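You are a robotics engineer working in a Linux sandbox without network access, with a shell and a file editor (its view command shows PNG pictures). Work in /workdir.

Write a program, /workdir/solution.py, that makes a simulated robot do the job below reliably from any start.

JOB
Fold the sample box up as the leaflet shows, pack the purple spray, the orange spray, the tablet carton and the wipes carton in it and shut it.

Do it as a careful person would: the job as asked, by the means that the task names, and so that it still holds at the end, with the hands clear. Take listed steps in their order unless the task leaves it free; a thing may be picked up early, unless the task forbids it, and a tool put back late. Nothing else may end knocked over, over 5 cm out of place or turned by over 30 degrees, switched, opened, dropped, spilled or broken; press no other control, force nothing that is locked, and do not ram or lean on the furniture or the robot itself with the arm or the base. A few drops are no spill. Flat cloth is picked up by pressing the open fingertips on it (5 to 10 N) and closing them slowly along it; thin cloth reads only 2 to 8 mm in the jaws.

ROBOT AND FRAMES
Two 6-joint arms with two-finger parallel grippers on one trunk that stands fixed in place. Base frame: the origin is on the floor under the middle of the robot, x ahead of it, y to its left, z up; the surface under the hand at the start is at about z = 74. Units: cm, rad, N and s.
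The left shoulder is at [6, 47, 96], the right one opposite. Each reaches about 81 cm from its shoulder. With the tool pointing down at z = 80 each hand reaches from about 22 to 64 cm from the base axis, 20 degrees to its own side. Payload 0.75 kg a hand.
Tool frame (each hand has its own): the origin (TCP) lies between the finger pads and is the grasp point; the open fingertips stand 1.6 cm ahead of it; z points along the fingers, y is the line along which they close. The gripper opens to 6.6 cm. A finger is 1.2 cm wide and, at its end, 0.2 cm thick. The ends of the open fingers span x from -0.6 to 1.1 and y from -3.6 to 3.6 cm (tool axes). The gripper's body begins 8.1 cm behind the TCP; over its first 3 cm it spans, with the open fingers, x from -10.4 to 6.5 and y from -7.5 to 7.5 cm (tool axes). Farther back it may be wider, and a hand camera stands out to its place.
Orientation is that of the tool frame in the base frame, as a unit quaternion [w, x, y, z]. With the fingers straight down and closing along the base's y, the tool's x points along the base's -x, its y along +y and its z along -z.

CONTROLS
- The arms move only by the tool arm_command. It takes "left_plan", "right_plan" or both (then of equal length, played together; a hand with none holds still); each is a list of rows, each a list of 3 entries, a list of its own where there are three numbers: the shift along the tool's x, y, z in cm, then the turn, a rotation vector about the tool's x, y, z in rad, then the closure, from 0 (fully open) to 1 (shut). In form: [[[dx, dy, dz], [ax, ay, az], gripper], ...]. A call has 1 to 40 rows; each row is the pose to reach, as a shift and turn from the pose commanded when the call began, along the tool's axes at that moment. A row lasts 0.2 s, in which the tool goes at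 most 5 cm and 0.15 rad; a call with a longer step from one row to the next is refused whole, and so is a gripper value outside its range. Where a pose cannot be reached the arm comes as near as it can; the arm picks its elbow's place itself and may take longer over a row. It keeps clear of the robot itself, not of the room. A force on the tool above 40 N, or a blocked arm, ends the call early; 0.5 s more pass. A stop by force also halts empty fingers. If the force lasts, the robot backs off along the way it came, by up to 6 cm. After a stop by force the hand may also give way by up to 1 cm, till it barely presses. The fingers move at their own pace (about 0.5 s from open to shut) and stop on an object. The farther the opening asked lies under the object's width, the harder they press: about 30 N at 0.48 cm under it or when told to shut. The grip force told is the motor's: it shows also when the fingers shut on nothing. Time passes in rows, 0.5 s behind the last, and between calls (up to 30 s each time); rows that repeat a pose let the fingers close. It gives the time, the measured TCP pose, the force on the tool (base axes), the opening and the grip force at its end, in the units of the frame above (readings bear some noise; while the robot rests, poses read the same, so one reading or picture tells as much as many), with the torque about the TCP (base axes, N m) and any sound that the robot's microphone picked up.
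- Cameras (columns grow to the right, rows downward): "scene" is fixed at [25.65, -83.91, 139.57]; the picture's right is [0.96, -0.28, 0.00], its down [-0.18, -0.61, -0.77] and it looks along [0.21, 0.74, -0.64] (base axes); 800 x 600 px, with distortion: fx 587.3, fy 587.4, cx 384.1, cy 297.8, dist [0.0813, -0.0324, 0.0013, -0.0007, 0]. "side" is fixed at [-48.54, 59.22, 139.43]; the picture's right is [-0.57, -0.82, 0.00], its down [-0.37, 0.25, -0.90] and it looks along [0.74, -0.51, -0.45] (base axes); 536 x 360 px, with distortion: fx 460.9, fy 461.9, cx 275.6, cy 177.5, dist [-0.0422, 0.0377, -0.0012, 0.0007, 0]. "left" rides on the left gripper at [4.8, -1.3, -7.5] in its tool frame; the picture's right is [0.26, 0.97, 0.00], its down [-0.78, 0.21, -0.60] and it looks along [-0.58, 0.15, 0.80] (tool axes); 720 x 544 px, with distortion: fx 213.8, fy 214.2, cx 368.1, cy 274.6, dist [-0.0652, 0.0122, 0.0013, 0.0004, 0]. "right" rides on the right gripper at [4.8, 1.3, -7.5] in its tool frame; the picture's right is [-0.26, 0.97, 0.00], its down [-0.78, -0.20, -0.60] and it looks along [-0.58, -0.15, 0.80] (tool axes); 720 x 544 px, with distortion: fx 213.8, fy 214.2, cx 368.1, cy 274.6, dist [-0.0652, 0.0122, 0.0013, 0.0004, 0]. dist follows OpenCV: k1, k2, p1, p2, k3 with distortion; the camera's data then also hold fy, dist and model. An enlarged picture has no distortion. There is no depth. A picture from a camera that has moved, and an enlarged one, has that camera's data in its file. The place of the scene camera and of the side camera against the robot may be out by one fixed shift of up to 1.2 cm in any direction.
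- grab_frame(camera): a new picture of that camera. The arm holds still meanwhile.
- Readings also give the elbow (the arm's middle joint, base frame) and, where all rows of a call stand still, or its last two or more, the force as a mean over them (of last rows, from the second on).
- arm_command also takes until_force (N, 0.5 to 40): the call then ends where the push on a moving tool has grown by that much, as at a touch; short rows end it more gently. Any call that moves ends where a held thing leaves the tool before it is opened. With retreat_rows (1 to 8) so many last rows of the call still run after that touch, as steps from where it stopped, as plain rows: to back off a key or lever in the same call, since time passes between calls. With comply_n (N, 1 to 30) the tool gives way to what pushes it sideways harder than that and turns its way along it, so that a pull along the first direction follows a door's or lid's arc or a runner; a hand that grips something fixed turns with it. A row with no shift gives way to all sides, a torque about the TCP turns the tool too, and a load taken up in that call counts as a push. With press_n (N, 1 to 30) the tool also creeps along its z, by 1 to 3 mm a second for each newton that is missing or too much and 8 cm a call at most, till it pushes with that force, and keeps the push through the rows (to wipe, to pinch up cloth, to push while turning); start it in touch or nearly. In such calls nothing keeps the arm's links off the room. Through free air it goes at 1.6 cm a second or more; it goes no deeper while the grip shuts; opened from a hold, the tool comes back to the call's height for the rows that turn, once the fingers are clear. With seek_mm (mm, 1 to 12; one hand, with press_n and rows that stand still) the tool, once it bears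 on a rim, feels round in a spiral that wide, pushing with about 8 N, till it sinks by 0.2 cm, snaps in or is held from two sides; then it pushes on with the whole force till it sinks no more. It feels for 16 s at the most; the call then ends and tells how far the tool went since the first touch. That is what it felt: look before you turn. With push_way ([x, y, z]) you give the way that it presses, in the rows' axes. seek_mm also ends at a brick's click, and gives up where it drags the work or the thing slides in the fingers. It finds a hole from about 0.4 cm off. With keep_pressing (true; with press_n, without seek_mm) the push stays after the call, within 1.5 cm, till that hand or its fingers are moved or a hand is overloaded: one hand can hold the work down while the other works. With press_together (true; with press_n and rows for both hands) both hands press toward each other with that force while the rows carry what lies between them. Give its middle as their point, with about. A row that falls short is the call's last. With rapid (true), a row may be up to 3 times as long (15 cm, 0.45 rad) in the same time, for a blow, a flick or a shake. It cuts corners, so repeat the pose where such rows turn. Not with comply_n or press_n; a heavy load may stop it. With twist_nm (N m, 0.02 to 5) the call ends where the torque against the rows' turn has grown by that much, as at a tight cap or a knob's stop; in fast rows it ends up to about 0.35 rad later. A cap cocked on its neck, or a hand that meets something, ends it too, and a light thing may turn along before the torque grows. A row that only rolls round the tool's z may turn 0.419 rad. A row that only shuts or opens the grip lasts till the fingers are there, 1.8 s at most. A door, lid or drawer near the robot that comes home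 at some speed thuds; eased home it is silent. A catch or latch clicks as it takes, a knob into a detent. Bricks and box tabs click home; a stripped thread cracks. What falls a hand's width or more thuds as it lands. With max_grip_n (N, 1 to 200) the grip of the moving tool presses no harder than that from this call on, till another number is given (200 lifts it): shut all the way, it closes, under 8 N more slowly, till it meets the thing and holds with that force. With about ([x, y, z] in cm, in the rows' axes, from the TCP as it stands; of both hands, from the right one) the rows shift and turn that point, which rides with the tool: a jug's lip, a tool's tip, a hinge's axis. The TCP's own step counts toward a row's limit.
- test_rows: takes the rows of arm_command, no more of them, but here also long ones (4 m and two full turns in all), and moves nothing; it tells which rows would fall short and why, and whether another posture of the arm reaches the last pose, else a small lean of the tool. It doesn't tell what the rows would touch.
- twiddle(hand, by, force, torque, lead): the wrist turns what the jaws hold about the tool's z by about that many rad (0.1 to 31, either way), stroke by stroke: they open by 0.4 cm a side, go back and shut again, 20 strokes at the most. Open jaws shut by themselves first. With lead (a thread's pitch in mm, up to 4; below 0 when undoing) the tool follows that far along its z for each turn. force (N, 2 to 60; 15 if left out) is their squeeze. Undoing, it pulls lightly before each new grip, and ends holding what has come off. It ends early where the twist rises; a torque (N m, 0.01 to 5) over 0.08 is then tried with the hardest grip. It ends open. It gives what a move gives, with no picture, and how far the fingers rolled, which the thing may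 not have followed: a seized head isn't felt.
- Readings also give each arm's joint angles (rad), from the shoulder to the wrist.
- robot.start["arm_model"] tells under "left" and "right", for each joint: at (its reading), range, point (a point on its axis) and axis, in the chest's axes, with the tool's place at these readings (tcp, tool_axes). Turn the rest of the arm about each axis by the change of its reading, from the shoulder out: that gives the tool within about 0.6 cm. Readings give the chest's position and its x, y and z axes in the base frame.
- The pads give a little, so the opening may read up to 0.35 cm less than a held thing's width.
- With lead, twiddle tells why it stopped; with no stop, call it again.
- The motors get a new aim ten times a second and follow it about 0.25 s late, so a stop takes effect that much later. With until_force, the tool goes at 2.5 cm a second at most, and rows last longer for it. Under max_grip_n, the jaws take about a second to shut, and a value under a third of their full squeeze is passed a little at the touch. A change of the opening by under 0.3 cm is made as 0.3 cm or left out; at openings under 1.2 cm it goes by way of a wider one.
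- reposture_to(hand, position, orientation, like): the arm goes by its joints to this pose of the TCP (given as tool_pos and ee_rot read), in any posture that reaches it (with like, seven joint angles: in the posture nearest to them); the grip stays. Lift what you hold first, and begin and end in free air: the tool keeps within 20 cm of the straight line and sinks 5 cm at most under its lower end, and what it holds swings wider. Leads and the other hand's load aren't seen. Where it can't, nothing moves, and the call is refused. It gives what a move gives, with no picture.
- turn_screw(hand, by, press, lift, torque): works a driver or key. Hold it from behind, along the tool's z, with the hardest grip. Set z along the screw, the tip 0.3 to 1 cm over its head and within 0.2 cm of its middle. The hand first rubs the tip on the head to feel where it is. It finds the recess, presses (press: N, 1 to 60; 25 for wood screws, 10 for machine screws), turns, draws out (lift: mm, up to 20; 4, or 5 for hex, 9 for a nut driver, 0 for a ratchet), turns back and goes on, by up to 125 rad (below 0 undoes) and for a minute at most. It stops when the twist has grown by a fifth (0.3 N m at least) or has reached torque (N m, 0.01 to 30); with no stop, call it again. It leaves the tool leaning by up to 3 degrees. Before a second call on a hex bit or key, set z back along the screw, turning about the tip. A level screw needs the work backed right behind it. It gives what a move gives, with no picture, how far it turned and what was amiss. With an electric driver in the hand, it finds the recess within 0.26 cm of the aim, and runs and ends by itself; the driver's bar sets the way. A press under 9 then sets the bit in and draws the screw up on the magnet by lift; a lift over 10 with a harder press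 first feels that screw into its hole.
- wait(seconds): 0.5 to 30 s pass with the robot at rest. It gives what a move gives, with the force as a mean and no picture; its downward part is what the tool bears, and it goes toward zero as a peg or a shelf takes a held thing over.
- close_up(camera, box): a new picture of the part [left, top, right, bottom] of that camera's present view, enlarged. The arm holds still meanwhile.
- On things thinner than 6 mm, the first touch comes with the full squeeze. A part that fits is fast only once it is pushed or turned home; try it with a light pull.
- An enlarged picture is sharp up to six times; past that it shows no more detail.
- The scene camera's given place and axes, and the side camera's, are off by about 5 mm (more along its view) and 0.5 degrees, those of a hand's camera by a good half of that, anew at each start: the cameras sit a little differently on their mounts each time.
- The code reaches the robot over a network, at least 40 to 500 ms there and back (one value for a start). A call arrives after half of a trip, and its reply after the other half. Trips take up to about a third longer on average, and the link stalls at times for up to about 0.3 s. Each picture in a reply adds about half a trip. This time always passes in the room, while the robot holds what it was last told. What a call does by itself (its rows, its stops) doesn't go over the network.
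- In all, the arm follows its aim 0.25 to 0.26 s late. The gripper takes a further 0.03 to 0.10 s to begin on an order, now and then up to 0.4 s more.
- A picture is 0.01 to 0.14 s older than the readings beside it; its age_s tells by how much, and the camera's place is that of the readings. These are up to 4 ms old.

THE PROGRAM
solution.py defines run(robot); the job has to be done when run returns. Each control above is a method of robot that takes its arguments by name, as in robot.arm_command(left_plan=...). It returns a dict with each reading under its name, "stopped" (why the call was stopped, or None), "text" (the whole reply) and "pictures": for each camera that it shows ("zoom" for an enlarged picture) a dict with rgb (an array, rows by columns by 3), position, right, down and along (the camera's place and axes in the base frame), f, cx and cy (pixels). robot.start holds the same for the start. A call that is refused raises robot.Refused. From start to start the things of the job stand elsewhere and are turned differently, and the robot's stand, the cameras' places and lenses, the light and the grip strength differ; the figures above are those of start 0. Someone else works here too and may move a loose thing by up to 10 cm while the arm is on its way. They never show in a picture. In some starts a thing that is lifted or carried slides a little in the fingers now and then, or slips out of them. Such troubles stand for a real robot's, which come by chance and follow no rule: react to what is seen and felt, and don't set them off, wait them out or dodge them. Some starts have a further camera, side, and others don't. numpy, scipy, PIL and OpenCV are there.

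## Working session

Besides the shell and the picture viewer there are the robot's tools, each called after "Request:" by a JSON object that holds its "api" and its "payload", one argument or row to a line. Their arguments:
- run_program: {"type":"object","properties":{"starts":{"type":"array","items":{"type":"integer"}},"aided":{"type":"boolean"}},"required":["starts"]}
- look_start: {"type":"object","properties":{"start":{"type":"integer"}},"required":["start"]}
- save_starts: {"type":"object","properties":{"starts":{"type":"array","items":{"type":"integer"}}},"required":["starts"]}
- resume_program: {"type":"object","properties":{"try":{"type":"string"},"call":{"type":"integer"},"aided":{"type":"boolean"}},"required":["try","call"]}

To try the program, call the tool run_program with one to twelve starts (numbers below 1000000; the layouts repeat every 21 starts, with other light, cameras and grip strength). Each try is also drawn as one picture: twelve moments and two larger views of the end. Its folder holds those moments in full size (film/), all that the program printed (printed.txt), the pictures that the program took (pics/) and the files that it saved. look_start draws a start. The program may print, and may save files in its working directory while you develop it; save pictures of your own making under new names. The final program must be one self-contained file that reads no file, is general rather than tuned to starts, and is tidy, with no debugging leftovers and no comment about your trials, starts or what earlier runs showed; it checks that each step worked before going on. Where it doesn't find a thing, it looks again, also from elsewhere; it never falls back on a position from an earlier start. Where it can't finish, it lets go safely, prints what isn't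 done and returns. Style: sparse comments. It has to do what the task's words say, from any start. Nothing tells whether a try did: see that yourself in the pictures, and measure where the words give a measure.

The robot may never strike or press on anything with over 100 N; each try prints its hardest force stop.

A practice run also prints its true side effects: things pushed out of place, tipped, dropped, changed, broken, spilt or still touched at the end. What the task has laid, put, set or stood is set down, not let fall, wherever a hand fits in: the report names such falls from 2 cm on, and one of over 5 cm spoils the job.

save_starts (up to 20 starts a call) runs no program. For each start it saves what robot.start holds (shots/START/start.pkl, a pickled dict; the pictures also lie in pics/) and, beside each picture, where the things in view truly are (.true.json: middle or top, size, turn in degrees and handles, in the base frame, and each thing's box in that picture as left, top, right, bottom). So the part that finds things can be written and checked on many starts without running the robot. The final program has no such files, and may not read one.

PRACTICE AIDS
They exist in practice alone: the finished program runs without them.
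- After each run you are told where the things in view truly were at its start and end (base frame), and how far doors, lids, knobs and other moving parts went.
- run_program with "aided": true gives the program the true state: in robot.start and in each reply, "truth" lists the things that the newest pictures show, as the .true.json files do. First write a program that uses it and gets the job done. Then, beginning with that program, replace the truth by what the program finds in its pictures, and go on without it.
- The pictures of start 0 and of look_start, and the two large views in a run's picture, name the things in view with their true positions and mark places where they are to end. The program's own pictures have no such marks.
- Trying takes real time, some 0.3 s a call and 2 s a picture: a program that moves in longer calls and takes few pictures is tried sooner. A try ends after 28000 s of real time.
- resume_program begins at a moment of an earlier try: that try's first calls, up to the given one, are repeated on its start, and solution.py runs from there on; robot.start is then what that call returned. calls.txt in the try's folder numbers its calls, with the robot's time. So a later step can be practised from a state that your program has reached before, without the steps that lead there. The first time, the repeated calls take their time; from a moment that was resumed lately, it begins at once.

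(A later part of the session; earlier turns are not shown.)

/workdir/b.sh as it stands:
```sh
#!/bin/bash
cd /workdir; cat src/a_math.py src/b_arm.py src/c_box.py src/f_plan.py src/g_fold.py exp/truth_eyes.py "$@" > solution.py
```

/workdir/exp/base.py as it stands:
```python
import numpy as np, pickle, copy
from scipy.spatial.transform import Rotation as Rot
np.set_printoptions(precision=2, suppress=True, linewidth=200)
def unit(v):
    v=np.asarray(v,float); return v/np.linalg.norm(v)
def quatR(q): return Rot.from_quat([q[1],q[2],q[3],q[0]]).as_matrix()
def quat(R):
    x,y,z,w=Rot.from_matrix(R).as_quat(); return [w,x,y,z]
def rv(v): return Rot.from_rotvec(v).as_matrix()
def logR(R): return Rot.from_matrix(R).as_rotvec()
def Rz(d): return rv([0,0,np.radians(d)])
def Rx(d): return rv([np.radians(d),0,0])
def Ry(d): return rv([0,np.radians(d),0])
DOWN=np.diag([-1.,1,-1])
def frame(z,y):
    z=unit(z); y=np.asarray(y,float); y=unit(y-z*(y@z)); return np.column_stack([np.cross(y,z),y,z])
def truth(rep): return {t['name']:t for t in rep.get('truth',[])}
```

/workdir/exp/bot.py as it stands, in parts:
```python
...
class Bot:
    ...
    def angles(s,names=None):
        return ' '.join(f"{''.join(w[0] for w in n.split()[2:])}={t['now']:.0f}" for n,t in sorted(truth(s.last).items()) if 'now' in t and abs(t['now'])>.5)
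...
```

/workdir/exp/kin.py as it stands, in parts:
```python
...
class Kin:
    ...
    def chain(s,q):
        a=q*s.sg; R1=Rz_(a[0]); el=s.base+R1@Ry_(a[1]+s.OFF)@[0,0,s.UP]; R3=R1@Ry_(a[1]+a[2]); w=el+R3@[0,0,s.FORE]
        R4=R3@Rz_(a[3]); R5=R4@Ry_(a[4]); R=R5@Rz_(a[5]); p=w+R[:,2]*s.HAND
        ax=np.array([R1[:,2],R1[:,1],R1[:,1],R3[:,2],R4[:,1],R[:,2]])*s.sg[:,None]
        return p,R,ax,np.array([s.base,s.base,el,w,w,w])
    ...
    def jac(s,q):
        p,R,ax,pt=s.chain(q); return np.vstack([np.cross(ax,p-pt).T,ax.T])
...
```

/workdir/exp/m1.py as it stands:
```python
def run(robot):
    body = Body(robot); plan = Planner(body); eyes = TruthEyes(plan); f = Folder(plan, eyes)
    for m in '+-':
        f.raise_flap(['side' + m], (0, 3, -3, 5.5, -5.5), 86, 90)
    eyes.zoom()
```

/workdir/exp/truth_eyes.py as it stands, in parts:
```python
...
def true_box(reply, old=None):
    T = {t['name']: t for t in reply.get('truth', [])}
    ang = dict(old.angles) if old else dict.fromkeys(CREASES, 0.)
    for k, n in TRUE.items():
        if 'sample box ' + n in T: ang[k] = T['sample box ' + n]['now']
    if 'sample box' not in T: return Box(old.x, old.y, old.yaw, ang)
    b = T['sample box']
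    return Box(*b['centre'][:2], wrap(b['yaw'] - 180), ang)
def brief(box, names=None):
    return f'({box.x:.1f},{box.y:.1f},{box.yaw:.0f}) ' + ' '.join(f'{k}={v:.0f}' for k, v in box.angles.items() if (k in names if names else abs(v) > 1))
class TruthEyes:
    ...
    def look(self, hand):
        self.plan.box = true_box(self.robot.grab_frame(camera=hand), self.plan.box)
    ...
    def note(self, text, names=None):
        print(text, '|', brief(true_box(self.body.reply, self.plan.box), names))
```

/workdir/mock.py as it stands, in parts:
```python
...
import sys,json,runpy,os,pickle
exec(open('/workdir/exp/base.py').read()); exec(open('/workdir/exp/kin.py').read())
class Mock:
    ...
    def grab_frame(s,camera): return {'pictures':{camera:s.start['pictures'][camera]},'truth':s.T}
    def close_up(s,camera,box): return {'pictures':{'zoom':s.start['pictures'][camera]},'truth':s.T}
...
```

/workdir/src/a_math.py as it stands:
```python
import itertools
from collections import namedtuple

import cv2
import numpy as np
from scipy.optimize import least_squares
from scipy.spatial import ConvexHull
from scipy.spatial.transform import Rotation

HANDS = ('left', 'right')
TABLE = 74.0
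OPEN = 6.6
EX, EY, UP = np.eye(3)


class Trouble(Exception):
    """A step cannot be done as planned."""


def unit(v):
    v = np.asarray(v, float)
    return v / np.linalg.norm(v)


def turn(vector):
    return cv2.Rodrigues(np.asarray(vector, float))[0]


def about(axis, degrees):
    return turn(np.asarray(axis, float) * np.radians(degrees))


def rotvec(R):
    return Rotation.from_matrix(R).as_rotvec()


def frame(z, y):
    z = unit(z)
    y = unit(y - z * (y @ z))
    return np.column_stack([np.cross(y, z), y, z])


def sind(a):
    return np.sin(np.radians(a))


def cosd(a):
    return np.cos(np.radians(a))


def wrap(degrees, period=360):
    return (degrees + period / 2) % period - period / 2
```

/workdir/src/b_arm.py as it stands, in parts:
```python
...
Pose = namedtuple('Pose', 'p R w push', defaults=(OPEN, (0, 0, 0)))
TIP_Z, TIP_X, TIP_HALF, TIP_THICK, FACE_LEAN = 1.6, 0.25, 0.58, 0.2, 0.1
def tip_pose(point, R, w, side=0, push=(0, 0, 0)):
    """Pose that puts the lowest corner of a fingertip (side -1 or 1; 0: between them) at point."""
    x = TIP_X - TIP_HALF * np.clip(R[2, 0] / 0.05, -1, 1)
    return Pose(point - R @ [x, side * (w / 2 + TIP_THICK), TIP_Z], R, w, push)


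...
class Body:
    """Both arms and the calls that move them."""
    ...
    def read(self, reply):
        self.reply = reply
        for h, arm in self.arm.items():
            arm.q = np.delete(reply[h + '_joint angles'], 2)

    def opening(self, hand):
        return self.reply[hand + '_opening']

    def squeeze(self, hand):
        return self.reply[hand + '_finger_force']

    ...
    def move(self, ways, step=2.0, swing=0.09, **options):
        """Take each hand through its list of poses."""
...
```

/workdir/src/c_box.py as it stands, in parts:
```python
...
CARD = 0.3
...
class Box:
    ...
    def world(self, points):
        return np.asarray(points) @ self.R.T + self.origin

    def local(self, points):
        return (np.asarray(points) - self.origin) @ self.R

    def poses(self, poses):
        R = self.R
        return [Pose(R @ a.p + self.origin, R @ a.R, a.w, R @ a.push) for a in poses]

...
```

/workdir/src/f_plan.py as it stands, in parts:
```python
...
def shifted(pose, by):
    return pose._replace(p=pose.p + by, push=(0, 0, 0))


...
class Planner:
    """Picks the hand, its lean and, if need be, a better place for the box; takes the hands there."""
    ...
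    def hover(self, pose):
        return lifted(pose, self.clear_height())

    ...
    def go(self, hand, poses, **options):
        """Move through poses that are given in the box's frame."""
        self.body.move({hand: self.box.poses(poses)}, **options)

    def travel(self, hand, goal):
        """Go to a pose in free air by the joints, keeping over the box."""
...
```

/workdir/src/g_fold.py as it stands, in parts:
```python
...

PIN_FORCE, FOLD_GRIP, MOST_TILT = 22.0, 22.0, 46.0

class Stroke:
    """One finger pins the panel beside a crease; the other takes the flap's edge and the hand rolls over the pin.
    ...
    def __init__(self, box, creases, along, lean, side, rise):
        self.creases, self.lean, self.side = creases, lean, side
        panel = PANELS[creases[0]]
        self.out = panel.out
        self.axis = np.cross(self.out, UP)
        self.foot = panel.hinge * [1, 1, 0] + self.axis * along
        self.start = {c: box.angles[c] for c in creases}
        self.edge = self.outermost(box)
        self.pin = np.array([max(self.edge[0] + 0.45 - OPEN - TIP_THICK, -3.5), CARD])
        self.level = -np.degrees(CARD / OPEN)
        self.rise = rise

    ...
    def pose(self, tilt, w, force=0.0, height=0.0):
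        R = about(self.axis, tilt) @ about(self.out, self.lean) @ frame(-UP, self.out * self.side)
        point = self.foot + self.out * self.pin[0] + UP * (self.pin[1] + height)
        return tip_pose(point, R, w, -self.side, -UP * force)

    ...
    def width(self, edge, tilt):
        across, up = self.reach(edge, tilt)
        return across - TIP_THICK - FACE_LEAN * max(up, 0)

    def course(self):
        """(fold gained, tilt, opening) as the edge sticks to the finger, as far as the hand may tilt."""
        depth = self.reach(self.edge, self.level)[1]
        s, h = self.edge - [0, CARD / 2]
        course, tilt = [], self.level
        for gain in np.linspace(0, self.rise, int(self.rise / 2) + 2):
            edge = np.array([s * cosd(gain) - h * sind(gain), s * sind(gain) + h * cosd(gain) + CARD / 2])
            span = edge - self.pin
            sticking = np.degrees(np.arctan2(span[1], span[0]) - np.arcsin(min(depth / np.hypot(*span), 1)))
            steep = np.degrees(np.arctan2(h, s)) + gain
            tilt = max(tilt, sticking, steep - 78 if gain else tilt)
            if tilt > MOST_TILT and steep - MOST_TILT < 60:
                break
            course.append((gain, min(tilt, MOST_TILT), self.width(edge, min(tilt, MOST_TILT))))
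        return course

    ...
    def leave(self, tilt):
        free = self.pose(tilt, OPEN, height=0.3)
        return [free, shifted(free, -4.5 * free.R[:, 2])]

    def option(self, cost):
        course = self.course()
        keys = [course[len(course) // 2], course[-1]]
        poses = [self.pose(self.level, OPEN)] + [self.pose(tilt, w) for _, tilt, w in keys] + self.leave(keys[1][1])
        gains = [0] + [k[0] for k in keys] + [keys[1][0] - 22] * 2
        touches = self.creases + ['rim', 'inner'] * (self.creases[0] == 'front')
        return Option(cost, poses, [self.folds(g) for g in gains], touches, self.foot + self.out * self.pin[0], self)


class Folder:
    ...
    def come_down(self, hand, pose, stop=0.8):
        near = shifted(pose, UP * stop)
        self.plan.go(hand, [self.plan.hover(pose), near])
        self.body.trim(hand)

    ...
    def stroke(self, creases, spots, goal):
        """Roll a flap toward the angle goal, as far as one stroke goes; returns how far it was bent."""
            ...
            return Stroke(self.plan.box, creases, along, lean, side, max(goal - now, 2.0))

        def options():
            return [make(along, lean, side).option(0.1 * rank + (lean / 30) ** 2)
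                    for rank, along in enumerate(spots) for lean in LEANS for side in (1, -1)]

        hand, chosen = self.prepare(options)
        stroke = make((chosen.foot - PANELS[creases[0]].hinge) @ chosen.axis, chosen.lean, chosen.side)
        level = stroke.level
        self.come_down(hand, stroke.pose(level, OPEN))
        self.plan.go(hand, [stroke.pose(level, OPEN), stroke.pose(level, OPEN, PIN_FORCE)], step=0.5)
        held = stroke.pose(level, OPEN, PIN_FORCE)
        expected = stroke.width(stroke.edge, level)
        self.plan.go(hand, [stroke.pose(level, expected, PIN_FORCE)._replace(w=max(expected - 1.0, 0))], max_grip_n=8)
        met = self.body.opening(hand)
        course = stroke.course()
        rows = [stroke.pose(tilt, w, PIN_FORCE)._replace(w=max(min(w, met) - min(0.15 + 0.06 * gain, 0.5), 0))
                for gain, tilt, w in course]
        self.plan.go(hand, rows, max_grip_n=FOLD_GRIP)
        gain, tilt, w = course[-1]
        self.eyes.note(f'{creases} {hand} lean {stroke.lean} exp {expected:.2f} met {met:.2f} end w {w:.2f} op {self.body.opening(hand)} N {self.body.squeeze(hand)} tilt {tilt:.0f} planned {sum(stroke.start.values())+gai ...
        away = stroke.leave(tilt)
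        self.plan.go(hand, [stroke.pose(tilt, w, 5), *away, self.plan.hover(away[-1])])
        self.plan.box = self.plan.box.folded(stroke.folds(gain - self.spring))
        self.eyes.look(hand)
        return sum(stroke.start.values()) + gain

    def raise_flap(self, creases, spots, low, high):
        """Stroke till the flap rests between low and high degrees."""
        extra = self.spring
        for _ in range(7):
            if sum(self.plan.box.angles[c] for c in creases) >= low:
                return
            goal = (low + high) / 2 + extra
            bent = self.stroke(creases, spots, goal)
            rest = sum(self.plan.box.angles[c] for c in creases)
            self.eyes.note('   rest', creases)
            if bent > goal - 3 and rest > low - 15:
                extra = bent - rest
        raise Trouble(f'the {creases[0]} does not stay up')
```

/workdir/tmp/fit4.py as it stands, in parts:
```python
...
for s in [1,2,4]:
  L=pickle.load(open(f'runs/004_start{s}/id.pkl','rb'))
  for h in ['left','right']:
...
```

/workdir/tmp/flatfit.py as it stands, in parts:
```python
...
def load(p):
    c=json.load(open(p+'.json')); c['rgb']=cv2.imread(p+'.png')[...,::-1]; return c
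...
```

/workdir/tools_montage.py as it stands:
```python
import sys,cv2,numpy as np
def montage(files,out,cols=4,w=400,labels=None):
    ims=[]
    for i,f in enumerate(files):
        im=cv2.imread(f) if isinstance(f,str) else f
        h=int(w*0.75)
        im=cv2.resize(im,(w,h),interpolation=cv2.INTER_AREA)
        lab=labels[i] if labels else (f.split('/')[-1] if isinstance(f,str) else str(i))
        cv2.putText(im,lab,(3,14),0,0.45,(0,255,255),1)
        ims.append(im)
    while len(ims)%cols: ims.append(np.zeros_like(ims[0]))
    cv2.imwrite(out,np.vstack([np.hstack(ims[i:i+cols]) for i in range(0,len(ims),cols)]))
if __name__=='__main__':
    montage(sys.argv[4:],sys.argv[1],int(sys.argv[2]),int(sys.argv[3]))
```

```bash
cd /workdir && cat > tmp/fit5.py <<'EOF'
exec(open('exp/base.py').read()); exec(open('exp/kin.py').read())
for s in [1,2,4]:
  L=pickle.load(open(f'runs/004_start{s}/id.pkl','rb'))
  for h in ['left','right']:
    k=Kin(h); Tq=[];D=[];Fs=[]
    for l in L:
        qc,q,F,T=l[h]; J=k.jac(q); p,R,ax,pt=k.chain(q)
        Tq.append(J[:3].T@F/100+J[3:].T@T); D.append(np.linalg.norm(pt[3]-pt[0])); Fs.append(np.linalg.norm(F))
    Tq,D,Fs=map(np.array,(Tq,D,Fs))
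    print(s,h,'p10',np.percentile(Tq,10,0),'p90',np.percentile(Tq,90,0),[(lo,Fs[(D>lo)&(D<=lo+5)].max(initial=0).round()) for lo in(30,35,40,45,50,55)].__repr__().replace('np.float64',''))
EOF
python3 tmp/fit5.py
```

```text
1 left p10 [-1.25 -1.95 -4.06 -0.61 -3.24 -0.06] p90 [1.84 2.72 4.82 0.46 3.49 0.06] [(30, (0.0)), (35, (4.0)), (40, (16.0)), (45, (21.0)), (50, (25.0)), (55, (30.0))]
1 right p10 [-0.81 -1.65 -4.13 -0.67 -2.52 -0.09] p90 [0.92 1.26 4.54 0.62 2.68 0.11] [(30, (15.0)), (35, (15.0)), (40, (14.0)), (45, (0.0)), (50, (0.0)), (55, (0.0))]
2 left p10 [-1.3  -1.82 -4.78 -0.57 -4.19 -0.07] p90 [2.01 2.88 4.69 0.57 3.76 0.05] [(30, (0.0)), (35, (4.0)), (40, (17.0)), (45, (22.0)), (50, (26.0)), (55, (33.0))]
2 right p10 [-0.96 -1.75 -4.45 -0.51 -2.61 -0.07] p90 [0.91 1.65 4.76 0.71 2.78 0.08] [(30, (17.0)), (35, (17.0)), (40, (13.0)), (45, (0.0)), (50, (0.0)), (55, (0.0))]
4 left p10 [-1.31 -2.2  -4.78 -0.69 -3.91 -0.05] p90 [1.83 2.98 5.15 0.54 3.34 0.07] [(30, (0.0)), (35, (0.0)), (40, (17.0)), (45, (21.0)), (50, (26.0)), (55, (29.0))]
4 right p10 [-0.85 -1.82 -4.82 -0.61 -2.84 -0.05] p90 [1.06 1.58 5.17 0.74 2.96 0.09] [(30, (17.0)), (35, (17.0)), (40, (16.0)), (45, (0.0)), (50, (0.0)), (55, (0.0))]
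```

```bash
cd /workdir && python3 - <<'EOF'
s=open('src/g_fold.py').read()
s=s.replace("PIN_FORCE, FOLD_GRIP, MOST_TILT = 22.0, 22.0, 46.0","PIN_FORCE, FOLD_GRIP, MOST_TILT = 14.0, 20.0, 46.0")
a=s.index("        rows = [stroke.pose(tilt, w, PIN_FORCE)._replace"); b=s.index("        self.plan.go(hand, rows, max_grip_n")
s=s[:a]+'''        self.eyes.note(f"F {self.body.reply[hand+'_force']}", creases)
        by_tip = stroke.edge[1] < 1.2
        rows = [stroke.pose(tilt, w, PIN_FORCE)._replace(
            w=max(min(w, met) - (min(0.15 + 0.012 * gain ** 2, 2.0) if by_tip else 0.25), 0)) for gain, tilt, w in course]
'''+s[b:]
s=s.replace("planned {sum(stroke.start.values())+gain:.0f}'","planned {sum(stroke.start.values())+gain:.0f} F {self.body.reply[hand+\"_force\"]}'")
open('src/g_fold.py','w').write(s)
EOF
./b.sh exp/m1.py; python3 mock.py 9 | tail -1
```

```text
mock ok 104.60000000000001 32
```

Request:
{"api": "run_program", "payload": {
  "starts": [9],
  "aided": true
}}

```text
start 9: the program crashed; ended at 132 s after 108 calls; force stops 0; side effects: none; picture: runs/020_start9/film.png
truly, at the start (base frame, cm): sample box middle [38.3, -8.9, 74.1], turned 176.0 degrees; purple spray middle [27.6, 26.2, 76.1], turned -92.0 degrees; sample box inside top [38.3, -9.1, 74.3], turned 176.0 degrees; orange spray middle [27.4, 19.8, 76.1], turned -92.0 degrees; tablet carton middle [50.3, 14.1, 75.1], turned 4.0 degrees; wipes carton middle [51.7, 25.2, 75.0], turned 37.0 degrees; bottle rest middle [27.4, 23.0, 74.6], turned -92.0 degrees; sample box right side middle [26.3, -8.1, 74.1], turned to 0.0 degrees (shut 90.0, open 0.0); sample box right front ear middle [27.0, 2.6, 74.1], turned to -0.0 degrees (shut 90.0, open 0.0); sample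 box inner wall middle [39.4, 7.0, 74.1], turned to 0.0 degrees (shut 90.0, open 0.0); sample box right back ear middle [25.6, -18.6, 74.1], turned to 0.0 degrees (shut 90.0, open 0.0); sample box front wall middle [39.0, 1.6, 74.1], turned to -0.0 degrees (shut 90.0, open 0.0); sample box wall top middle [39.2, 4.4, 74.1], turned to -0.0 degrees (shut 90.0, open 0.0); sample box back wall middle [37.6, -19.5, 74.1], turned to -0.0 degrees (shut 90.0, open 0.0); sample box left side middle [50.3, -9.7, 74.1], turned to 0.0 degrees (shut 90.0, open 0.0); sample box right lid wing middle [25.9, -29.1, 74.1], turned to 0.0 degrees (shut 90.0, open 0.0)
truly, at the end (base frame, cm): sample box middle [30.4, -8.8, 74.2], turned 175.0 degrees; purple spray middle [27.6, 26.2, 76.1], turned -92.0 degrees; sample box inside top [30.4, -8.9, 74.3], turned 175.0 degrees; orange spray middle [27.4, 19.8, 76.1], turned -92.0 degrees; tablet carton middle [50.3, 14.1, 75.1], turned 4.0 degrees; wipes carton middle [51.7, 25.2, 75.0], turned 37.0 degrees; sample box left side middle [42.5, -9.8, 74.2], turned to 0.5 degrees (shut 90.0, open 0.0); sample box left front ear middle [43.4, 0.9, 74.2], turned to 0.1 degrees (shut 90.0, open 0.0); sample box left back ear middle [41.5, -20.3, 74.2], turned to 0.1 degrees (shut 90.0, open 0.0); sample box front wall middle [31.4, 1.8, 74.2], turned to 0.1 degrees (shut 90.0, open 0.0); sample box back wall middle [29.5, -19.3, 74.2], turned to 0.0 degrees (shut 90.0, open 0.0); sample box wall top middle [31.6, 4.5, 74.2], turned to 0.1 degrees (shut 90.0, open 0.0); sample box inner wall middle [31.9, 7.2, 74.2], turned to 0.1 degrees (shut 90.0, open 0.0); sample box right side middle [18.4, -7.7, 74.2], turned to 0.0 degrees (shut 90.0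, open 0.0); sample box left lid wing middle [39.6, -30.6, 74.2], turned to 0.1 degrees (shut 90.0, open 0.0); sample box right front ear middle [19.4, 3.0, 74.2], turned to 0.7 degrees (shut 90.0, open 0.0)
truly, parts that move: sample box right side turns from 90 (shut) to 0 (open) degrees: 0 at the start, 0 to 0 on the way, 0 at the end; sample box right front ear turns from 90 (shut) to 0 (open) degrees: -0 at the start, -0 to 0.7 on the way, 0.7 at the end; sample box inner wall turns from 90 (shut) to 0 (open) degrees: 0 at the start, 0 to 0.1 on the way, 0.1 at the end; sample box right back ear turns from 90 (shut) to 0 (open) degrees: 0 at the start, 0 to 0.1 on the way, 0.1 at the end; sample box front wall turns from 90 (shut) to 0 (open) degrees: -0 at the start, -0 to 0.4 on the way, 0.1 at the end; sample box wall top turns from 90 (shut) to 0 (open) degrees: -0 at the start, -0 to 0.1 on the way, 0.1 at the end; sample box back wall turns from 90 (shut) to 0 (open) degrees: -0 at the start, -0 to 0.1 on the way, 0 at the end; sample box left side turns from 90 (shut) to 0 (open) degrees: 0 at the start, 0 to 1.2 on the way, 0.5 at the end
F [20.3, 12.4, 11.2] | (38.3,-8.9,-4) side+=1
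['side+'] right lean 0 exp 6.16 met 6.18 end w 5.44 op 3.55 N 0.1 tilt 44 planned 61 F [6.2, 3.7, 16.6] | (38.0,-9.0,-4) side+=0
   rest | (37.3,-8.9,-5) side+=0
F [14.8, 10.9, 13.4] | (37.4,-8.8,-5) side+=1
['side+'] right lean 0 exp 6.15 met 6.22 end w 5.41 op 3.18 N 0.2 tilt 45 planned 62 F [7.0, 7.1, 13.8] | (37.2,-8.8,-5) side+=0
   rest | (37.0,-8.8,-5) side+=0
F [19.6, 12.5, 11.6] | (37.1,-8.8,-5) side+=0
['side+'] right lean 0 exp 6.15 met 6.18 end w 5.41 op 3.26 N 0.0 tilt 45 planned 62 F [5.5, 3.6, 15.2] | (36.8,-8.8,-5) side+=0
   rest | (35.1,-8.5,-5) side+=0
F [13.5, 9.3, 10.0] | (35.2,-8.5,-5) side+=1
['side+'] right lean 0 exp 6.15 met 6.14 end w 5.41 op 3.51 N 0.0 tilt 45 planned 62 F [8.6, 5.6, 12.0] | (34.5,-8.6,-5) side+=0
   rest | (34.2,-8.6,-5) side+=0
F [16.6, 13.6, 10.1] | (34.3,-8.6,-5) side+=1
['side+'] right lean 0 exp 6.15 met 6.14 end w 5.41 op 3.33 N 0.1 tilt 45 planned 62 F [6.9, 6.0, 12.7] | (33.7,-8.7,-5) side+=1
   rest | (33.4,-8.7,-5) side+=1
F [17.7, 15.0, 11.7] | (33.5,-8.7,-5) side+=1
['side+'] right lean 0 exp 6.15 met 6.14 end w 5.40 op 3.51 N 0.0 tilt 45 planned 62 F [9.1, 7.2, 13.6] | (32.9,-8.8,-5) side+=0
   rest | (31.4,-8.6,-6) side+=0
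F [15.7, 14.2, 10.9] | (31.4,-8.6,-6) side+=1
['side+'] right lean 0 exp 6.15 met 6.10 end w 5.41 op 3.59 N 0.0 tilt 45 planned 62 F [7.2, 7.7, 12.8] | (30.7,-8.7,-5) side+=0
   rest | (30.4,-8.8,-5) side+=0
Traceback (most recent call last):
  File "solution.py", line 714, in run
    f.raise_flap(['side' + m], (0, 3, -3, 5.5, -5.5), 86, 90)
    ~~~~~~~~~~~~^^^^^^^^^^^^^^^^^^^^^^^^^^^^^^^^^^^^^^^^^^^^^
  File "solution.py", line 679, in raise_flap
    raise Trouble(f'the {creases[0]} does not stay up')
<run_path>.Trouble: the side+ does not stay up
```

```bash
cd /workdir && cat > exp/m2.py <<'EOF'
def run(robot):
    body = Body(robot); plan = Planner(body); eyes = TruthEyes(plan); f = Folder(plan, eyes); hand='right'
    def spy(pt):
        c = robot.grab_frame(camera='left')['pictures']['left'] if not hasattr(spy,'c') else spy.c; spy.c=c
        v = plan.box.world(pt) - c['position']; u, w = c['cx'] + c['f'] * (v @ c['right']) / (v @ c['along']), c['cy'] + c['f'] * (v @ c['down']) / (v @ c['along'])
        robot.close_up(camera='left', box=[int(u-60),int(w-45),int(u+60),int(w+45)])
    R = about(EX,-12) @ frame(-UP, EX)
    if R[1,0] < 0: R = about(EX,-12) @ frame(-UP, -EX)
    plan.travel('left', plan.box.poses([tip_pose(np.array([10,20,4.5]), R, OPEN)])[0])
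    for grip, press, pin in ((12,14,None),(17,14,None),(17,14,-0.5)):
        st = Stroke(plan.box, ['side+'], 3, 0, 1, 60); level = st.level
        if pin: st.pin[0] = pin
        plan.travel(hand, plan.box.poses([plan.hover(st.pose(level, OPEN))])[0])
        f.come_down(hand, st.pose(level, OPEN))
        plan.go(hand, [st.pose(level, OPEN), st.pose(level, OPEN, press)], step=0.5)
        e = st.width(st.edge, level)
        plan.go(hand, [st.pose(level, e, press)._replace(w=e-1)], max_grip_n=8); print('--',grip,press,st.pin, st.foot)
        for gain, tilt, w in st.course()[::3]:
            plan.go(hand, [st.pose(tilt, w, press)._replace(w=w-1.5)], max_grip_n=grip if gain>7 else 8)
            p = body.pose(hand); b = true_box(body.reply, plan.box); tips=[b.local(p.p+p.R@[.25,s*p.w/2,1.6])[[0,2]] for s in(-1,1)]
            print(f'{gain:.0f} tilt {tilt:.0f} true {b.angles["side+"]} op {p.w} N {body.squeeze(hand)} F {body.reply[hand+"_force"]}',*tips, b.x)
            if not pin: spy([11.5,st.foot[1],1])
            if body.squeeze(hand)<2: break
        away = st.leave(tilt); plan.go(hand, [st.pose(tilt, w, 5), *away, plan.hover(away[-1])]); eyes.look(hand); print(brief(plan.box))
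EOF
./b.sh exp/m2.py; python3 mock.py 9 | tail -4
```

```text
-- 17 14 [-0.5  0.3] [ 9.65 -3.    0.  ]
0 tilt -3 true 0.0 op 3.5781883908281604 N 0 F [0, 0, 0] [ 9.69 -0.14] [13.26 -0.33] 38.3
(38.3,-8.9,-4) 
mock ok 46.199999999999996 23
```

Request:
{"api": "run_program", "payload": {
  "starts": [9],
  "aided": true
}}

```text
start 9: the program crashed; ended at 66 s after 75 calls; force stops 0; side effects: sample box is still touched; sample box left side is still touched; picture: runs/021_start9/film.png
truly, at the start (base frame, cm): sample box middle [38.3, -8.9, 74.1], turned 176.0 degrees; purple spray middle [27.6, 26.2, 76.1], turned -92.0 degrees; sample box inside top [38.3, -9.1, 74.3], turned 176.0 degrees; orange spray middle [27.4, 19.8, 76.1], turned -92.0 degrees; tablet carton middle [50.3, 14.1, 75.1], turned 4.0 degrees; wipes carton middle [51.7, 25.2, 75.0], turned 37.0 degrees; bottle rest middle [27.4, 23.0, 74.6], turned -92.0 degrees; sample box right side middle [26.3, -8.1, 74.1], turned to 0.0 degrees (shut 90.0, open 0.0); sample box right front ear middle [27.0, 2.6, 74.1], turned to -0.0 degrees (shut 90.0, open 0.0); sample box inner wall middle [39.4, 7.0, 74.1], turned to 0.0 degrees (shut 90.0, open 0.0); sample box right back ear middle [25.6, -18.6, 74.1], turned to 0.0 degrees (shut 90.0, open 0.0); sample box front wall middle [39.0, 1.6, 74.1], turned to -0.0 degrees (shut 90.0, open 0.0); sample box wall top middle [39.2, 4.4, 74.1], turned to -0.0 degrees (shut 90.0, open 0.0); sample box back wall middle [37.6, -19.5, 74.1], turned to -0.0 degrees (shut 90.0, open 0.0); sample box left side middle [50.3, -9.7, 74.1], turned to 0.0 degrees (shut 90.0, open 0.0); sample box right lid wing middle [25.9, -29.1,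 74.1], turned to 0.0 degrees (shut 90.0, open 0.0)
truly, at the end (base frame, cm): sample box middle [37.0, -8.9, 74.1], turned 176.0 degrees; purple spray middle [27.6, 26.2, 76.1], turned -92.0 degrees; sample box inside top [37.0, -9.0, 74.3], turned 176.0 degrees; orange spray middle [27.4, 19.8, 76.1], turned -92.0 degrees; tablet carton middle [50.3, 14.1, 75.1], turned 4.0 degrees; wipes carton middle [51.7, 25.2, 75.0], turned 37.0 degrees; sample box left side middle [48.7, -9.7, 75.5], turned to 34.2 degrees (shut 90.0, open 0.0); sample box left back ear middle [47.9, -20.2, 75.5], turned to 0.0 degrees (shut 90.0, open 0.0); sample box left front ear middle [49.4, 1.0, 75.5], turned to -0.0 degrees (shut 90.0, open 0.0); sample box inner wall middle [38.2, 7.1, 74.2], turned to -0.0 degrees (shut 90.0, open 0.0); sample box back wall middle [36.3, -19.4, 74.2], turned to 0.0 degrees (shut 90.0, open 0.0); sample box wall top middle [38.0, 4.4, 74.2], turned to -0.0 degrees (shut 90.0, open 0.0); sample box front wall middle [37.8, 1.7, 74.2], turned to 0.1 degrees (shut 90.0, open 0.0); sample box left lid wing middle [46.5, -30.5, 74.2], turned to 0.0 degrees (shut 90.0, open 0.0); sample box lid middle [35.5, -29.4, 74.2], turned to -0.0 degrees (shut 90.0, open 0.0); sample box right side middle [25.0, -8.0, 74.2], turned to 0.0 degrees (shut 90.0, open 0.0)
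truly, parts that move: sample box right side turns from 90 (shut) to 0 (open) degrees: 0 at the start, 0 to 0 on the way, 0 at the end; sample box right front ear turns from 90 (shut) to 0 (open) degrees: -0 at the start, -0 to -0 on the way, 0 at the end; sample box inner wall turns from 90 (shut) to 0 (open) degrees: 0 at the start, 0 to 0 on the way, -0 at the end; sample box right back ear turns from 90 (shut) to 0 (open) degrees: 0 at the start, 0 to 0 on the way, 0 at the end; sample box front wall turns from 90 (shut) to 0 (open) degrees: -0 at the start, -0 to 0.1 on the way, 0.1 at the end; sample box wall top turns from 90 (shut) to 0 (open) degrees: -0 at the start, -0 to -0 on the way, -0 at the end; sample box back wall turns from 90 (shut) to 0 (open) degrees: -0 at the start, -0 to -0 on the way, 0 at the end; sample box left side turns from 90 (shut) to 0 (open) degrees: 0 at the start, 0 to 34.2 on the way, 34.2 at the end
-- 12 14 [-1.58  0.3 ] [ 9.65 -3.    0.  ]
0 tilt -3 true 0.7 op 6.18 N 9.0 F [11.6, 6.9, 9.4] [8.25 0.32] [14.43  0.09] 38.3
6 tilt 2 true 5.8 op 6.14 N 8.1 F [16.8, 11.2, 11.3] [8.26 0.34] [14.4   0.52] 38.3
12 tilt 6 true 11.8 op 6.1 N 9.4 F [11.0, 7.2, 11.4] [8.26 0.31] [14.32  0.98] 38.3
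17 tilt 11 true 17.4 op 6.07 N 10.3 F [16.7, 13.0, 10.1] [8.31 0.37] [14.27  1.51] 38.3
23 tilt 15 true 2.2 op 4.74 N 0.0 F [10.7, 10.4, 11.2] [8.35 0.39] [12.93  1.6 ] 38.5
(38.3,-8.9,-4) side+=2
-- 17 14 [-1.58  0.3 ] [ 9.65 -3.    0.  ]
0 tilt -3 true 2.9 op 6.14 N 8.8 F [14.1, 8.5, 9.4] [8.22 0.32] [14.35  0.08] 38.4
6 tilt 2 true 7.8 op 6.14 N 7.8 F [18.3, 14.2, 9.8] [8.21 0.34] [14.35  0.5 ] 38.4
12 tilt 6 true 3.5 op 4.81 N 0.0 F [17.9, 12.6, 10.5] [9.57 0.3 ] [14.35  0.84] 37.7
(37.2,-8.9,-4) side+=4
-- 17 14 [-0.5  0.3] [ 9.65 -3.    0.  ]
0 tilt -3 true 3.5 op 5.03 N 8.6 F [13.9, 10.0, 7.4] [9.27 0.27] [14.29  0.06] 37.3
6 tilt 3 true 8.6 op 5.03 N 7.7 F [19.0, 12.8, 8.0] [9.32 0.33] [14.34  0.54] 37.3
12 tilt 8 true 13.0 op 4.48 N 15.8 F [17.6, 12.6, 8.7] [9.94 0.39] [14.38  0.99] 37.0
17 tilt 13 true 18.0 op 4.48 N 16.2 F [17.3, 13.5, 8.6] [9.87 0.34] [14.24  1.33] 37.0
23 tilt 19 true 23.5 op 4.48 N 16.1 F [15.2, 12.9, 7.9] [9.86 0.38] [14.11  1.79] 37.0
29 tilt 24 true 28.7 op 4.48 N 16.6 F [13.9, 12.4, 8.4] [9.9  0.42] [14.    2.22] 37.0
35 tilt 29 true 34.1 op 4.48 N 16.0 F [14.3, 13.0, 7.3] [9.79 0.44] [13.7   2.62] 37.0
Traceback (most recent call last):
  File "solution.py", line 729, in run
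    plan.go(hand, [st.pose(tilt, w, press)._replace(w=w-1.5)], max_grip_n=grip if gain>7 else 8)
    ~~~~~~~^^^^^^^^^^^^^^^^^^^^^^^^^^^^^^^^^^^^^^^^^^^^^^^^^^^^^^^^^^^^^^^^^^^^^^^^^^^^^^^^^^^^^
  File "solution.py", line 482, in go
    self.body.move({hand: self.box.poses(poses)}, **options)
    ~~~~~~~~~~~~~~^^^^^^^^^^^^^^^^^^^^^^^^^^^^^^^^^^^^^^^^^^
  File "solution.py", line 205, in move
    aims = {h: [(*self.arm[h].aim(r), r.w) for r in rows[h] + rows[h][-1:] * (count - len(rows[h]))]
                  ~~~~~~~~~~~~~~~^^^
  File "solution.py", line 150, in aim
    raise Trouble(f'the {self.hand} arm cannot reach {np.round(pose.p)}')
<run_path>.Trouble: the right arm cannot reach [ 47. -13.  77.]
```

```bash
cd /workdir && python3 tools_montage.py tmp/m.png 4 480 runs/021_start9/pics/*_zoom.png
```

```text
(no output)
```

View /workdir/tmp/m.png

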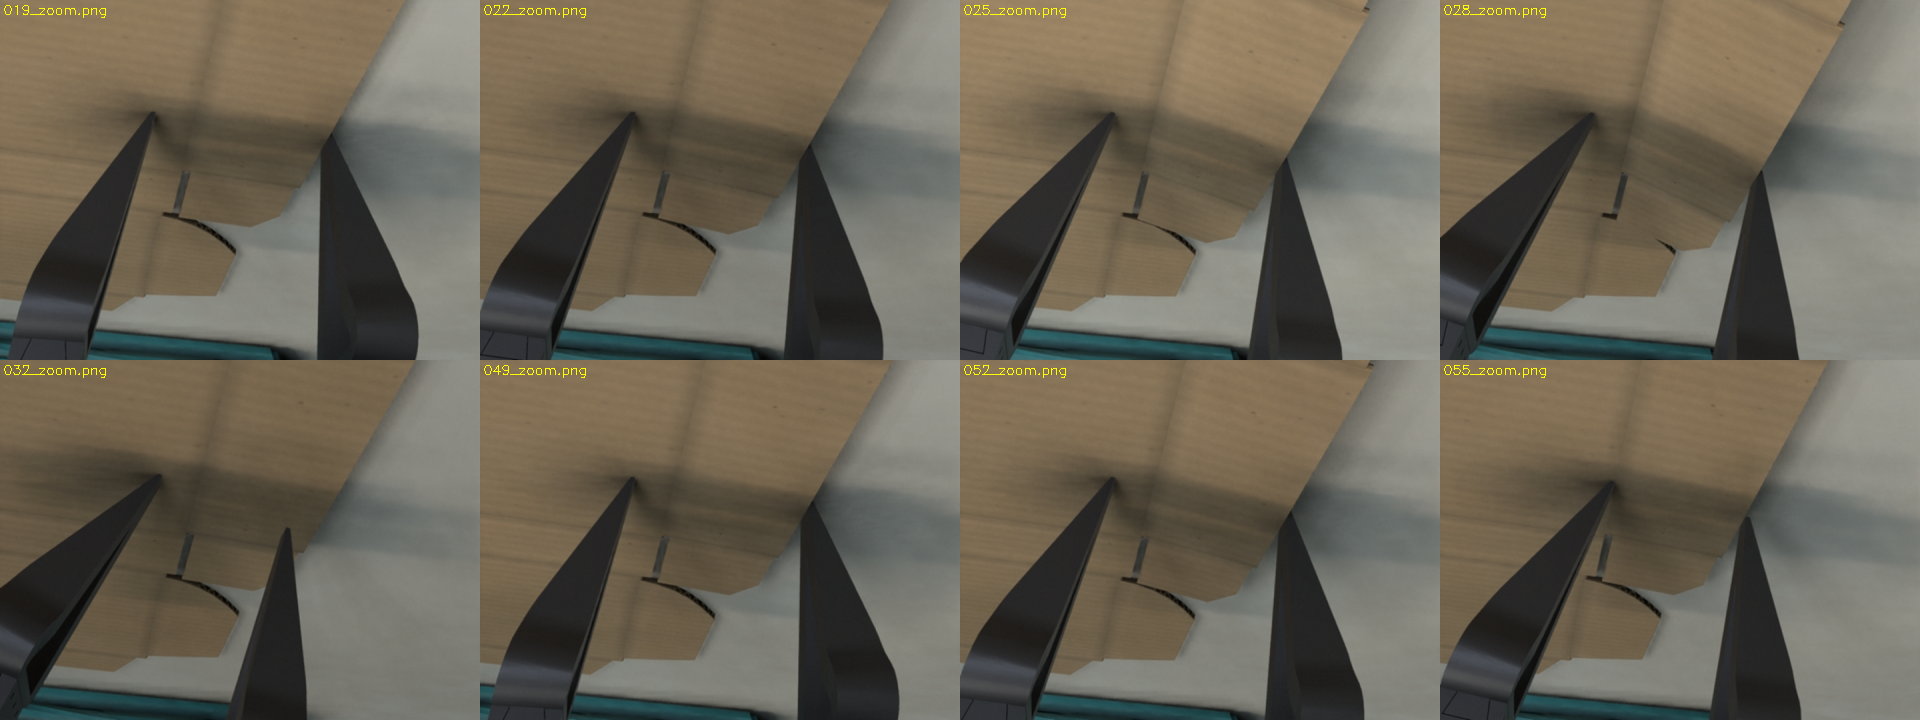

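```bash
cd /workdir && python3 - <<'EOF'
s=open('src/g_fold.py').read()
s=s.replace("PIN_FORCE, FOLD_GRIP, MOST_TILT = 14.0, 20.0, 46.0","PIN_FORCE, FOLD_GRIP, MOST_TILT = 15.0, 24.0, 48.0")
s=s.replace("""        self.pin = np.array([max(self.edge[0] + 0.45 - OPEN - TIP_THICK, -3.5), CARD])
        self.level = -np.degrees(CARD / OPEN)
""","""        self.flat = self.edge[1] < 1.5
        self.pin = np.array([-0.8 if self.flat else max(self.edge[0] + 0.45 - OPEN - TIP_THICK, -3.5), CARD])
        self.wide = min(self.edge[0] - self.pin[0] + 0.45, OPEN)
        self.level = -np.degrees(CARD / (self.wide - 0.3))
""")
s=s.replace("""        course, tilt = [], self.level
""","""        course, tilt = [], self.level
        if self.flat:
            w = self.width(self.edge, tilt)
            return [(gain, tilt + gain, w) for gain in np.linspace(0, min(self.rise, MOST_TILT - tilt), 26)]
""")
s=s.replace("poses = [self.pose(self.level, OPEN)] +","poses = [self.pose(self.level, self.wide)] +")
a=s.index("        level = stroke.level\n"); b=s.index("        self.eyes.note(f'{creases} {hand}")
s=s[:a]+'''        level, course = stroke.level, stroke.course()
        self.come_down(hand, stroke.pose(level, stroke.wide))
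        self.plan.go(hand, [stroke.pose(level, stroke.wide), stroke.pose(level, stroke.wide, PIN_FORCE)], step=0.5)
        expected = course[0][2]
        self.plan.go(hand, [stroke.pose(level, expected, PIN_FORCE)._replace(w=max(expected - 1.0, 0))], max_grip_n=8)
        met = self.body.opening(hand)
        if stroke.flat:
            for part, grip in ((course[1:5], 8), (course[5:9], 17), (course[9:], FOLD_GRIP)):
                self.plan.go(hand, [stroke.pose(tilt, w, PIN_FORCE)._replace(w=w - 1.8) for _, tilt, w in part],
                             max_grip_n=grip)
                self.eyes.note(f'    tilt {part[-1][1]:.0f} op {self.body.opening(hand)} N {self.body.squeeze(hand)}', creases)
        else:
            self.plan.go(hand, [stroke.pose(tilt, w, PIN_FORCE)._replace(w=max(min(w, met) - 0.25, 0))
                                for _, tilt, w in course], max_grip_n=FOLD_GRIP)
        gain, tilt, w = course[-1]
'''+s[b:]
s=s.replace("for _ in range(7):","for _ in range(5):")
open('src/g_fold.py','w').write(s)
EOF
./b.sh exp/m1.py; python3 mock.py 9 | tail -1
```

```text
mock ok 166.40000000000003 57
```

Request:
{"api": "run_program", "payload": {
  "starts": [9],
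  "aided": true
}}

```text
start 9: the program crashed; ended at 108 s after 107 calls; force stops 0; side effects: none; picture: runs/022_start9/film.png
truly, at the start (base frame, cm): sample box middle [38.3, -8.9, 74.1], turned 176.0 degrees; purple spray middle [27.6, 26.2, 76.1], turned -92.0 degrees; sample box inside top [38.3, -9.1, 74.3], turned 176.0 degrees; orange spray middle [27.4, 19.8, 76.1], turned -92.0 degrees; tablet carton middle [50.3, 14.1, 75.1], turned 4.0 degrees; wipes carton middle [51.7, 25.2, 75.0], turned 37.0 degrees; bottle rest middle [27.4, 23.0, 74.6], turned -92.0 degrees; sample box right side middle [26.3, -8.1, 74.1], turned to 0.0 degrees (shut 90.0, open 0.0); sample box right front ear middle [27.0, 2.6, 74.1], turned to -0.0 degrees (shut 90.0, open 0.0); sample box inner wall middle [39.4, 7.0, 74.1], turned to 0.0 degrees (shut 90.0, open 0.0); sample box right back ear middle [25.6, -18.6, 74.1], turned to 0.0 degrees (shut 90.0, open 0.0); sample box front wall middle [39.0, 1.6, 74.1], turned to -0.0 degrees (shut 90.0, open 0.0); sample box wall top middle [39.2, 4.4, 74.1], turned to -0.0 degrees (shut 90.0, open 0.0); sample box back wall middle [37.6, -19.5, 74.1], turned to -0.0 degrees (shut 90.0, open 0.0); sample box left side middle [50.3, -9.7, 74.1], turned to 0.0 degrees (shut 90.0, open 0.0); sample box right lid wing middle [25.9, -29.1, 74.1], turned to 0.0 degrees (shut 90.0, open 0.0)
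truly, at the end (base frame, cm): sample box middle [24.2, -8.0, 74.2], turned 174.0 degrees; purple spray middle [27.6, 26.2, 76.1], turned -92.0 degrees; sample box inside top [24.2, -8.2, 74.3], turned 174.0 degrees; orange spray middle [27.4, 19.8, 76.1], turned -92.0 degrees; tablet carton middle [50.3, 14.1, 75.1], turned 4.0 degrees; wipes carton middle [51.7, 25.2, 75.0], turned 37.0 degrees; sample box left side middle [36.2, -9.2, 74.2], turned to 0.2 degrees (shut 90.0, open 0.0); sample box left front ear middle [37.3, 1.5, 74.2], turned to 0.0 degrees (shut 90.0, open 0.0); sample box left back ear middle [35.1, -19.7, 74.2], turned to 0.1 degrees (shut 90.0, open 0.0); sample box front wall middle [25.3, 2.5, 74.2], turned to 0.1 degrees (shut 90.0, open 0.0); sample box back wall middle [23.2, -18.5, 74.2], turned to 0.0 degrees (shut 90.0, open 0.0); sample box wall top middle [25.5, 5.3, 74.2], turned to 0.3 degrees (shut 90.0, open 0.0); sample box inner wall middle [25.8, 7.9, 74.2], turned to 0.2 degrees (shut 90.0, open 0.0); sample box right side middle [12.2, -6.8, 74.2], turned to 0.0 degrees (shut 90.0, open 0.0); sample box left lid wing middle [33.1, -29.9, 74.2], turned to 0.2 degrees (shut 90.0, open 0.0); sample box lid middle [22.2, -28.5, 74.2], turned to -0.0 degrees (shut 90.0, open 0.0)
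truly, parts that move: sample box right side turns from 90 (shut) to 0 (open) degrees: 0 at the start, 0 to 0 on the way, 0 at the end; sample box right front ear turns from 90 (shut) to 0 (open) degrees: -0 at the start, -0 to -0 on the way, 0 at the end; sample box inner wall turns from 90 (shut) to 0 (open) degrees: 0 at the start, 0 to 0.2 on the way, 0.2 at the end; sample box right back ear turns from 90 (shut) to 0 (open) degrees: 0 at the start, 0 to 0.1 on the way, 0.1 at the end; sample box front wall turns from 90 (shut) to 0 (open) degrees: -0 at the start, -0.1 to 0.5 on the way, 0.1 at the end; sample box wall top turns from 90 (shut) to 0 (open) degrees: -0 at the start, -0 to 0.3 on the way, 0.3 at the end; sample box back wall turns from 90 (shut) to 0 (open) degrees: -0 at the start, -0 to -0 on the way, 0 at the end; sample box left side turns from 90 (shut) to 0 (open) degrees: 0 at the start, 0 to 9.5 on the way, 0.2 at the end
    tilt 5 op 5.25 N 6.4 | (37.3,-8.8,-3) side+=9
    tilt 13 op 3.74 N 0.1 | (37.4,-8.8,-3) side+=0
    tilt 48 op 3.59 N 0.1 | (37.3,-8.8,-3) side+=0
['side+'] right lean 0 exp 5.38 met 5.29 end w 5.38 op 3.59 N 0.1 tilt 48 planned 51 F [6.9, 5.0, 14.8] | (37.3,-8.8,-3) side+=0
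   rest | (34.6,-8.7,-4) side+=0
    tilt 5 op 5.4 N 6.1 | (34.8,-8.7,-4) side+=9
    tilt 13 op 3.63 N 0.4 | (34.8,-8.6,-4) side+=0
    tilt 48 op 3.44 N 0.1 | (34.8,-8.6,-4) side+=0
['side+'] right lean 0 exp 5.38 met 5.44 end w 5.38 op 3.44 N 0.1 tilt 48 planned 51 F [6.3, 5.7, 15.5] | (34.8,-8.6,-4) side+=0
   rest | (31.8,-8.5,-4) side+=0
    tilt 5 op 5.33 N 5.4 | (31.9,-8.5,-4) side+=9
    tilt 13 op 3.48 N 0.0 | (32.0,-8.4,-5) side+=0
    tilt 48 op 3.33 N 0.0 | (32.0,-8.5,-5) side+=0
['side+'] right lean 0 exp 5.38 met 5.37 end w 5.38 op 3.33 N 0.0 tilt 48 planned 51 F [4.8, 6.7, 15.8] | (32.0,-8.5,-5) side+=0
   rest | (29.1,-8.3,-5) side+=0
    tilt 5 op 5.22 N 8.2 | (29.2,-8.3,-5) side+=9
    tilt 13 op 3.51 N 0.1 | (29.1,-8.2,-5) side+=0
    tilt 48 op 3.37 N 0.1 | (29.1,-8.3,-5) side+=0
['side+'] right lean 0 exp 5.38 met 5.25 end w 5.38 op 3.37 N 0.1 tilt 48 planned 51 F [5.9, 6.9, 14.6] | (29.1,-8.3,-5) side+=0
   rest | (26.6,-8.2,-5) side+=0
    tilt 5 op 5.37 N 8.1 | (26.8,-8.2,-5) side+=10
    tilt 13 op 3.59 N 0.1 | (26.8,-8.1,-6) side+=0
    tilt 48 op 3.44 N 0.0 | (26.8,-8.1,-6) side+=0
['side+'] right lean 0 exp 5.38 met 5.40 end w 5.38 op 3.44 N 0.0 tilt 48 planned 51 F [3.0, 7.1, 14.6] | (26.8,-8.1,-6) side+=0
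   rest | (24.2,-8.0,-6) side+=0
Traceback (most recent call last):
  File "solution.py", line 720, in run
    f.raise_flap(['side' + m], (0, 3, -3, 5.5, -5.5), 86, 90)
    ~~~~~~~~~~~~^^^^^^^^^^^^^^^^^^^^^^^^^^^^^^^^^^^^^^^^^^^^^
  File "solution.py", line 685, in raise_flap
    raise Trouble(f'the {creases[0]} does not stay up')
<run_path>.Trouble: the side+ does not stay up
```

```bash
cd /workdir && cat > exp/m3.py <<'EOF'
def run(robot):
    body = Body(robot); plan = Planner(body); eyes = TruthEyes(plan); f = Folder(plan, eyes); hand='right'
    def tell(tag):
        p = body.pose(hand); b = true_box(body.reply, plan.box); tips=[b.local(p.p+p.R@[.25,s*p.w/2,1.6])[[0,2]] for s in(1,-1)]
        print(f'{tag} true {b.angles["side+"]} op {p.w} N {body.squeeze(hand)} F {np.round(body.reply[hand+"_force"])}',*tips, b.x)
    def outer(tilt, w, s, h, F=0, Y=-5):
        R = about(-EY, tilt) @ frame(-UP, -EX)
        return tip_pose(np.array([14.42+.2+s, Y, h]), R, w, -1, -UP*F)
    for w0 in (4.62, 4.75, 4.5):
        plan.travel(hand, plan.box.poses([plan.hover(outer(-6,w0,.5,0))])[0]); print('--',w0)
        f.come_down(hand, outer(-6,w0,.5,0)); w1 = w0 + (w0-body.opening(hand))
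        plan.go(hand, [outer(-6,w0,.5,0), outer(-6,w0,.5,0,4), outer(-6,w0,-.7,0,4)], step=.4); tell('pushed')
        plan.go(hand, [outer(-3,w0,-.7,0,4),outer(0,w0,-.7,0,14)], swing=.02); tell('sunk')
        plan.go(hand, [outer(0,w0,-.7,0,14)._replace(w=3)], max_grip_n=12); tell('12N')
        st = Stroke(true_box(body.reply, plan.box), ['side+'], 5, 0, -1, 60); st.pin=np.array([-.7-.05,.15]); w=4.5
        for tilt in (4,10,18,28,38,48):
            plan.go(hand, [st.pose(tilt, w, 14)._replace(w=3)], max_grip_n=20, swing=.04); tell(tilt)
            if body.squeeze(hand)<2: break
        w=body.opening(hand); p=body.pose(hand)
        up=p._replace(p=p.p+UP*.4); op=Pose(up.p-p.R[:,1]*.5,p.R,w+1)
        body.move({hand:[up,op,shifted(op,-5*p.R[:,2])]}); eyes.look(hand); print(brief(plan.box))
        if plan.box.angles['side+']>10: break
EOF
./b.sh exp/m3.py; python3 mock.py 9 | tail -7
```

```text
-- 4.5
pushed true 0.0 op 4.5 N 0 F [0 0 0] [9.43 1.73] [13.91  1.34] 38.3
sunk true 0.0 op 4.5 N 0 F [0 0 0] [ 8.84 -0.45] [13.34 -0.48] 38.3
12N true 0.0 op 3.0 N 0 F [0 0 0] [ 9.59 -0.46] [12.59 -0.47] 38.3
4 true 0.0 op 3.0 N 0 F [0 0 0] [ 9.44 -0.23] [12.43 -0.03] 38.3
(38.3,-8.9,-4) 
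mock ok 47.6 24
```

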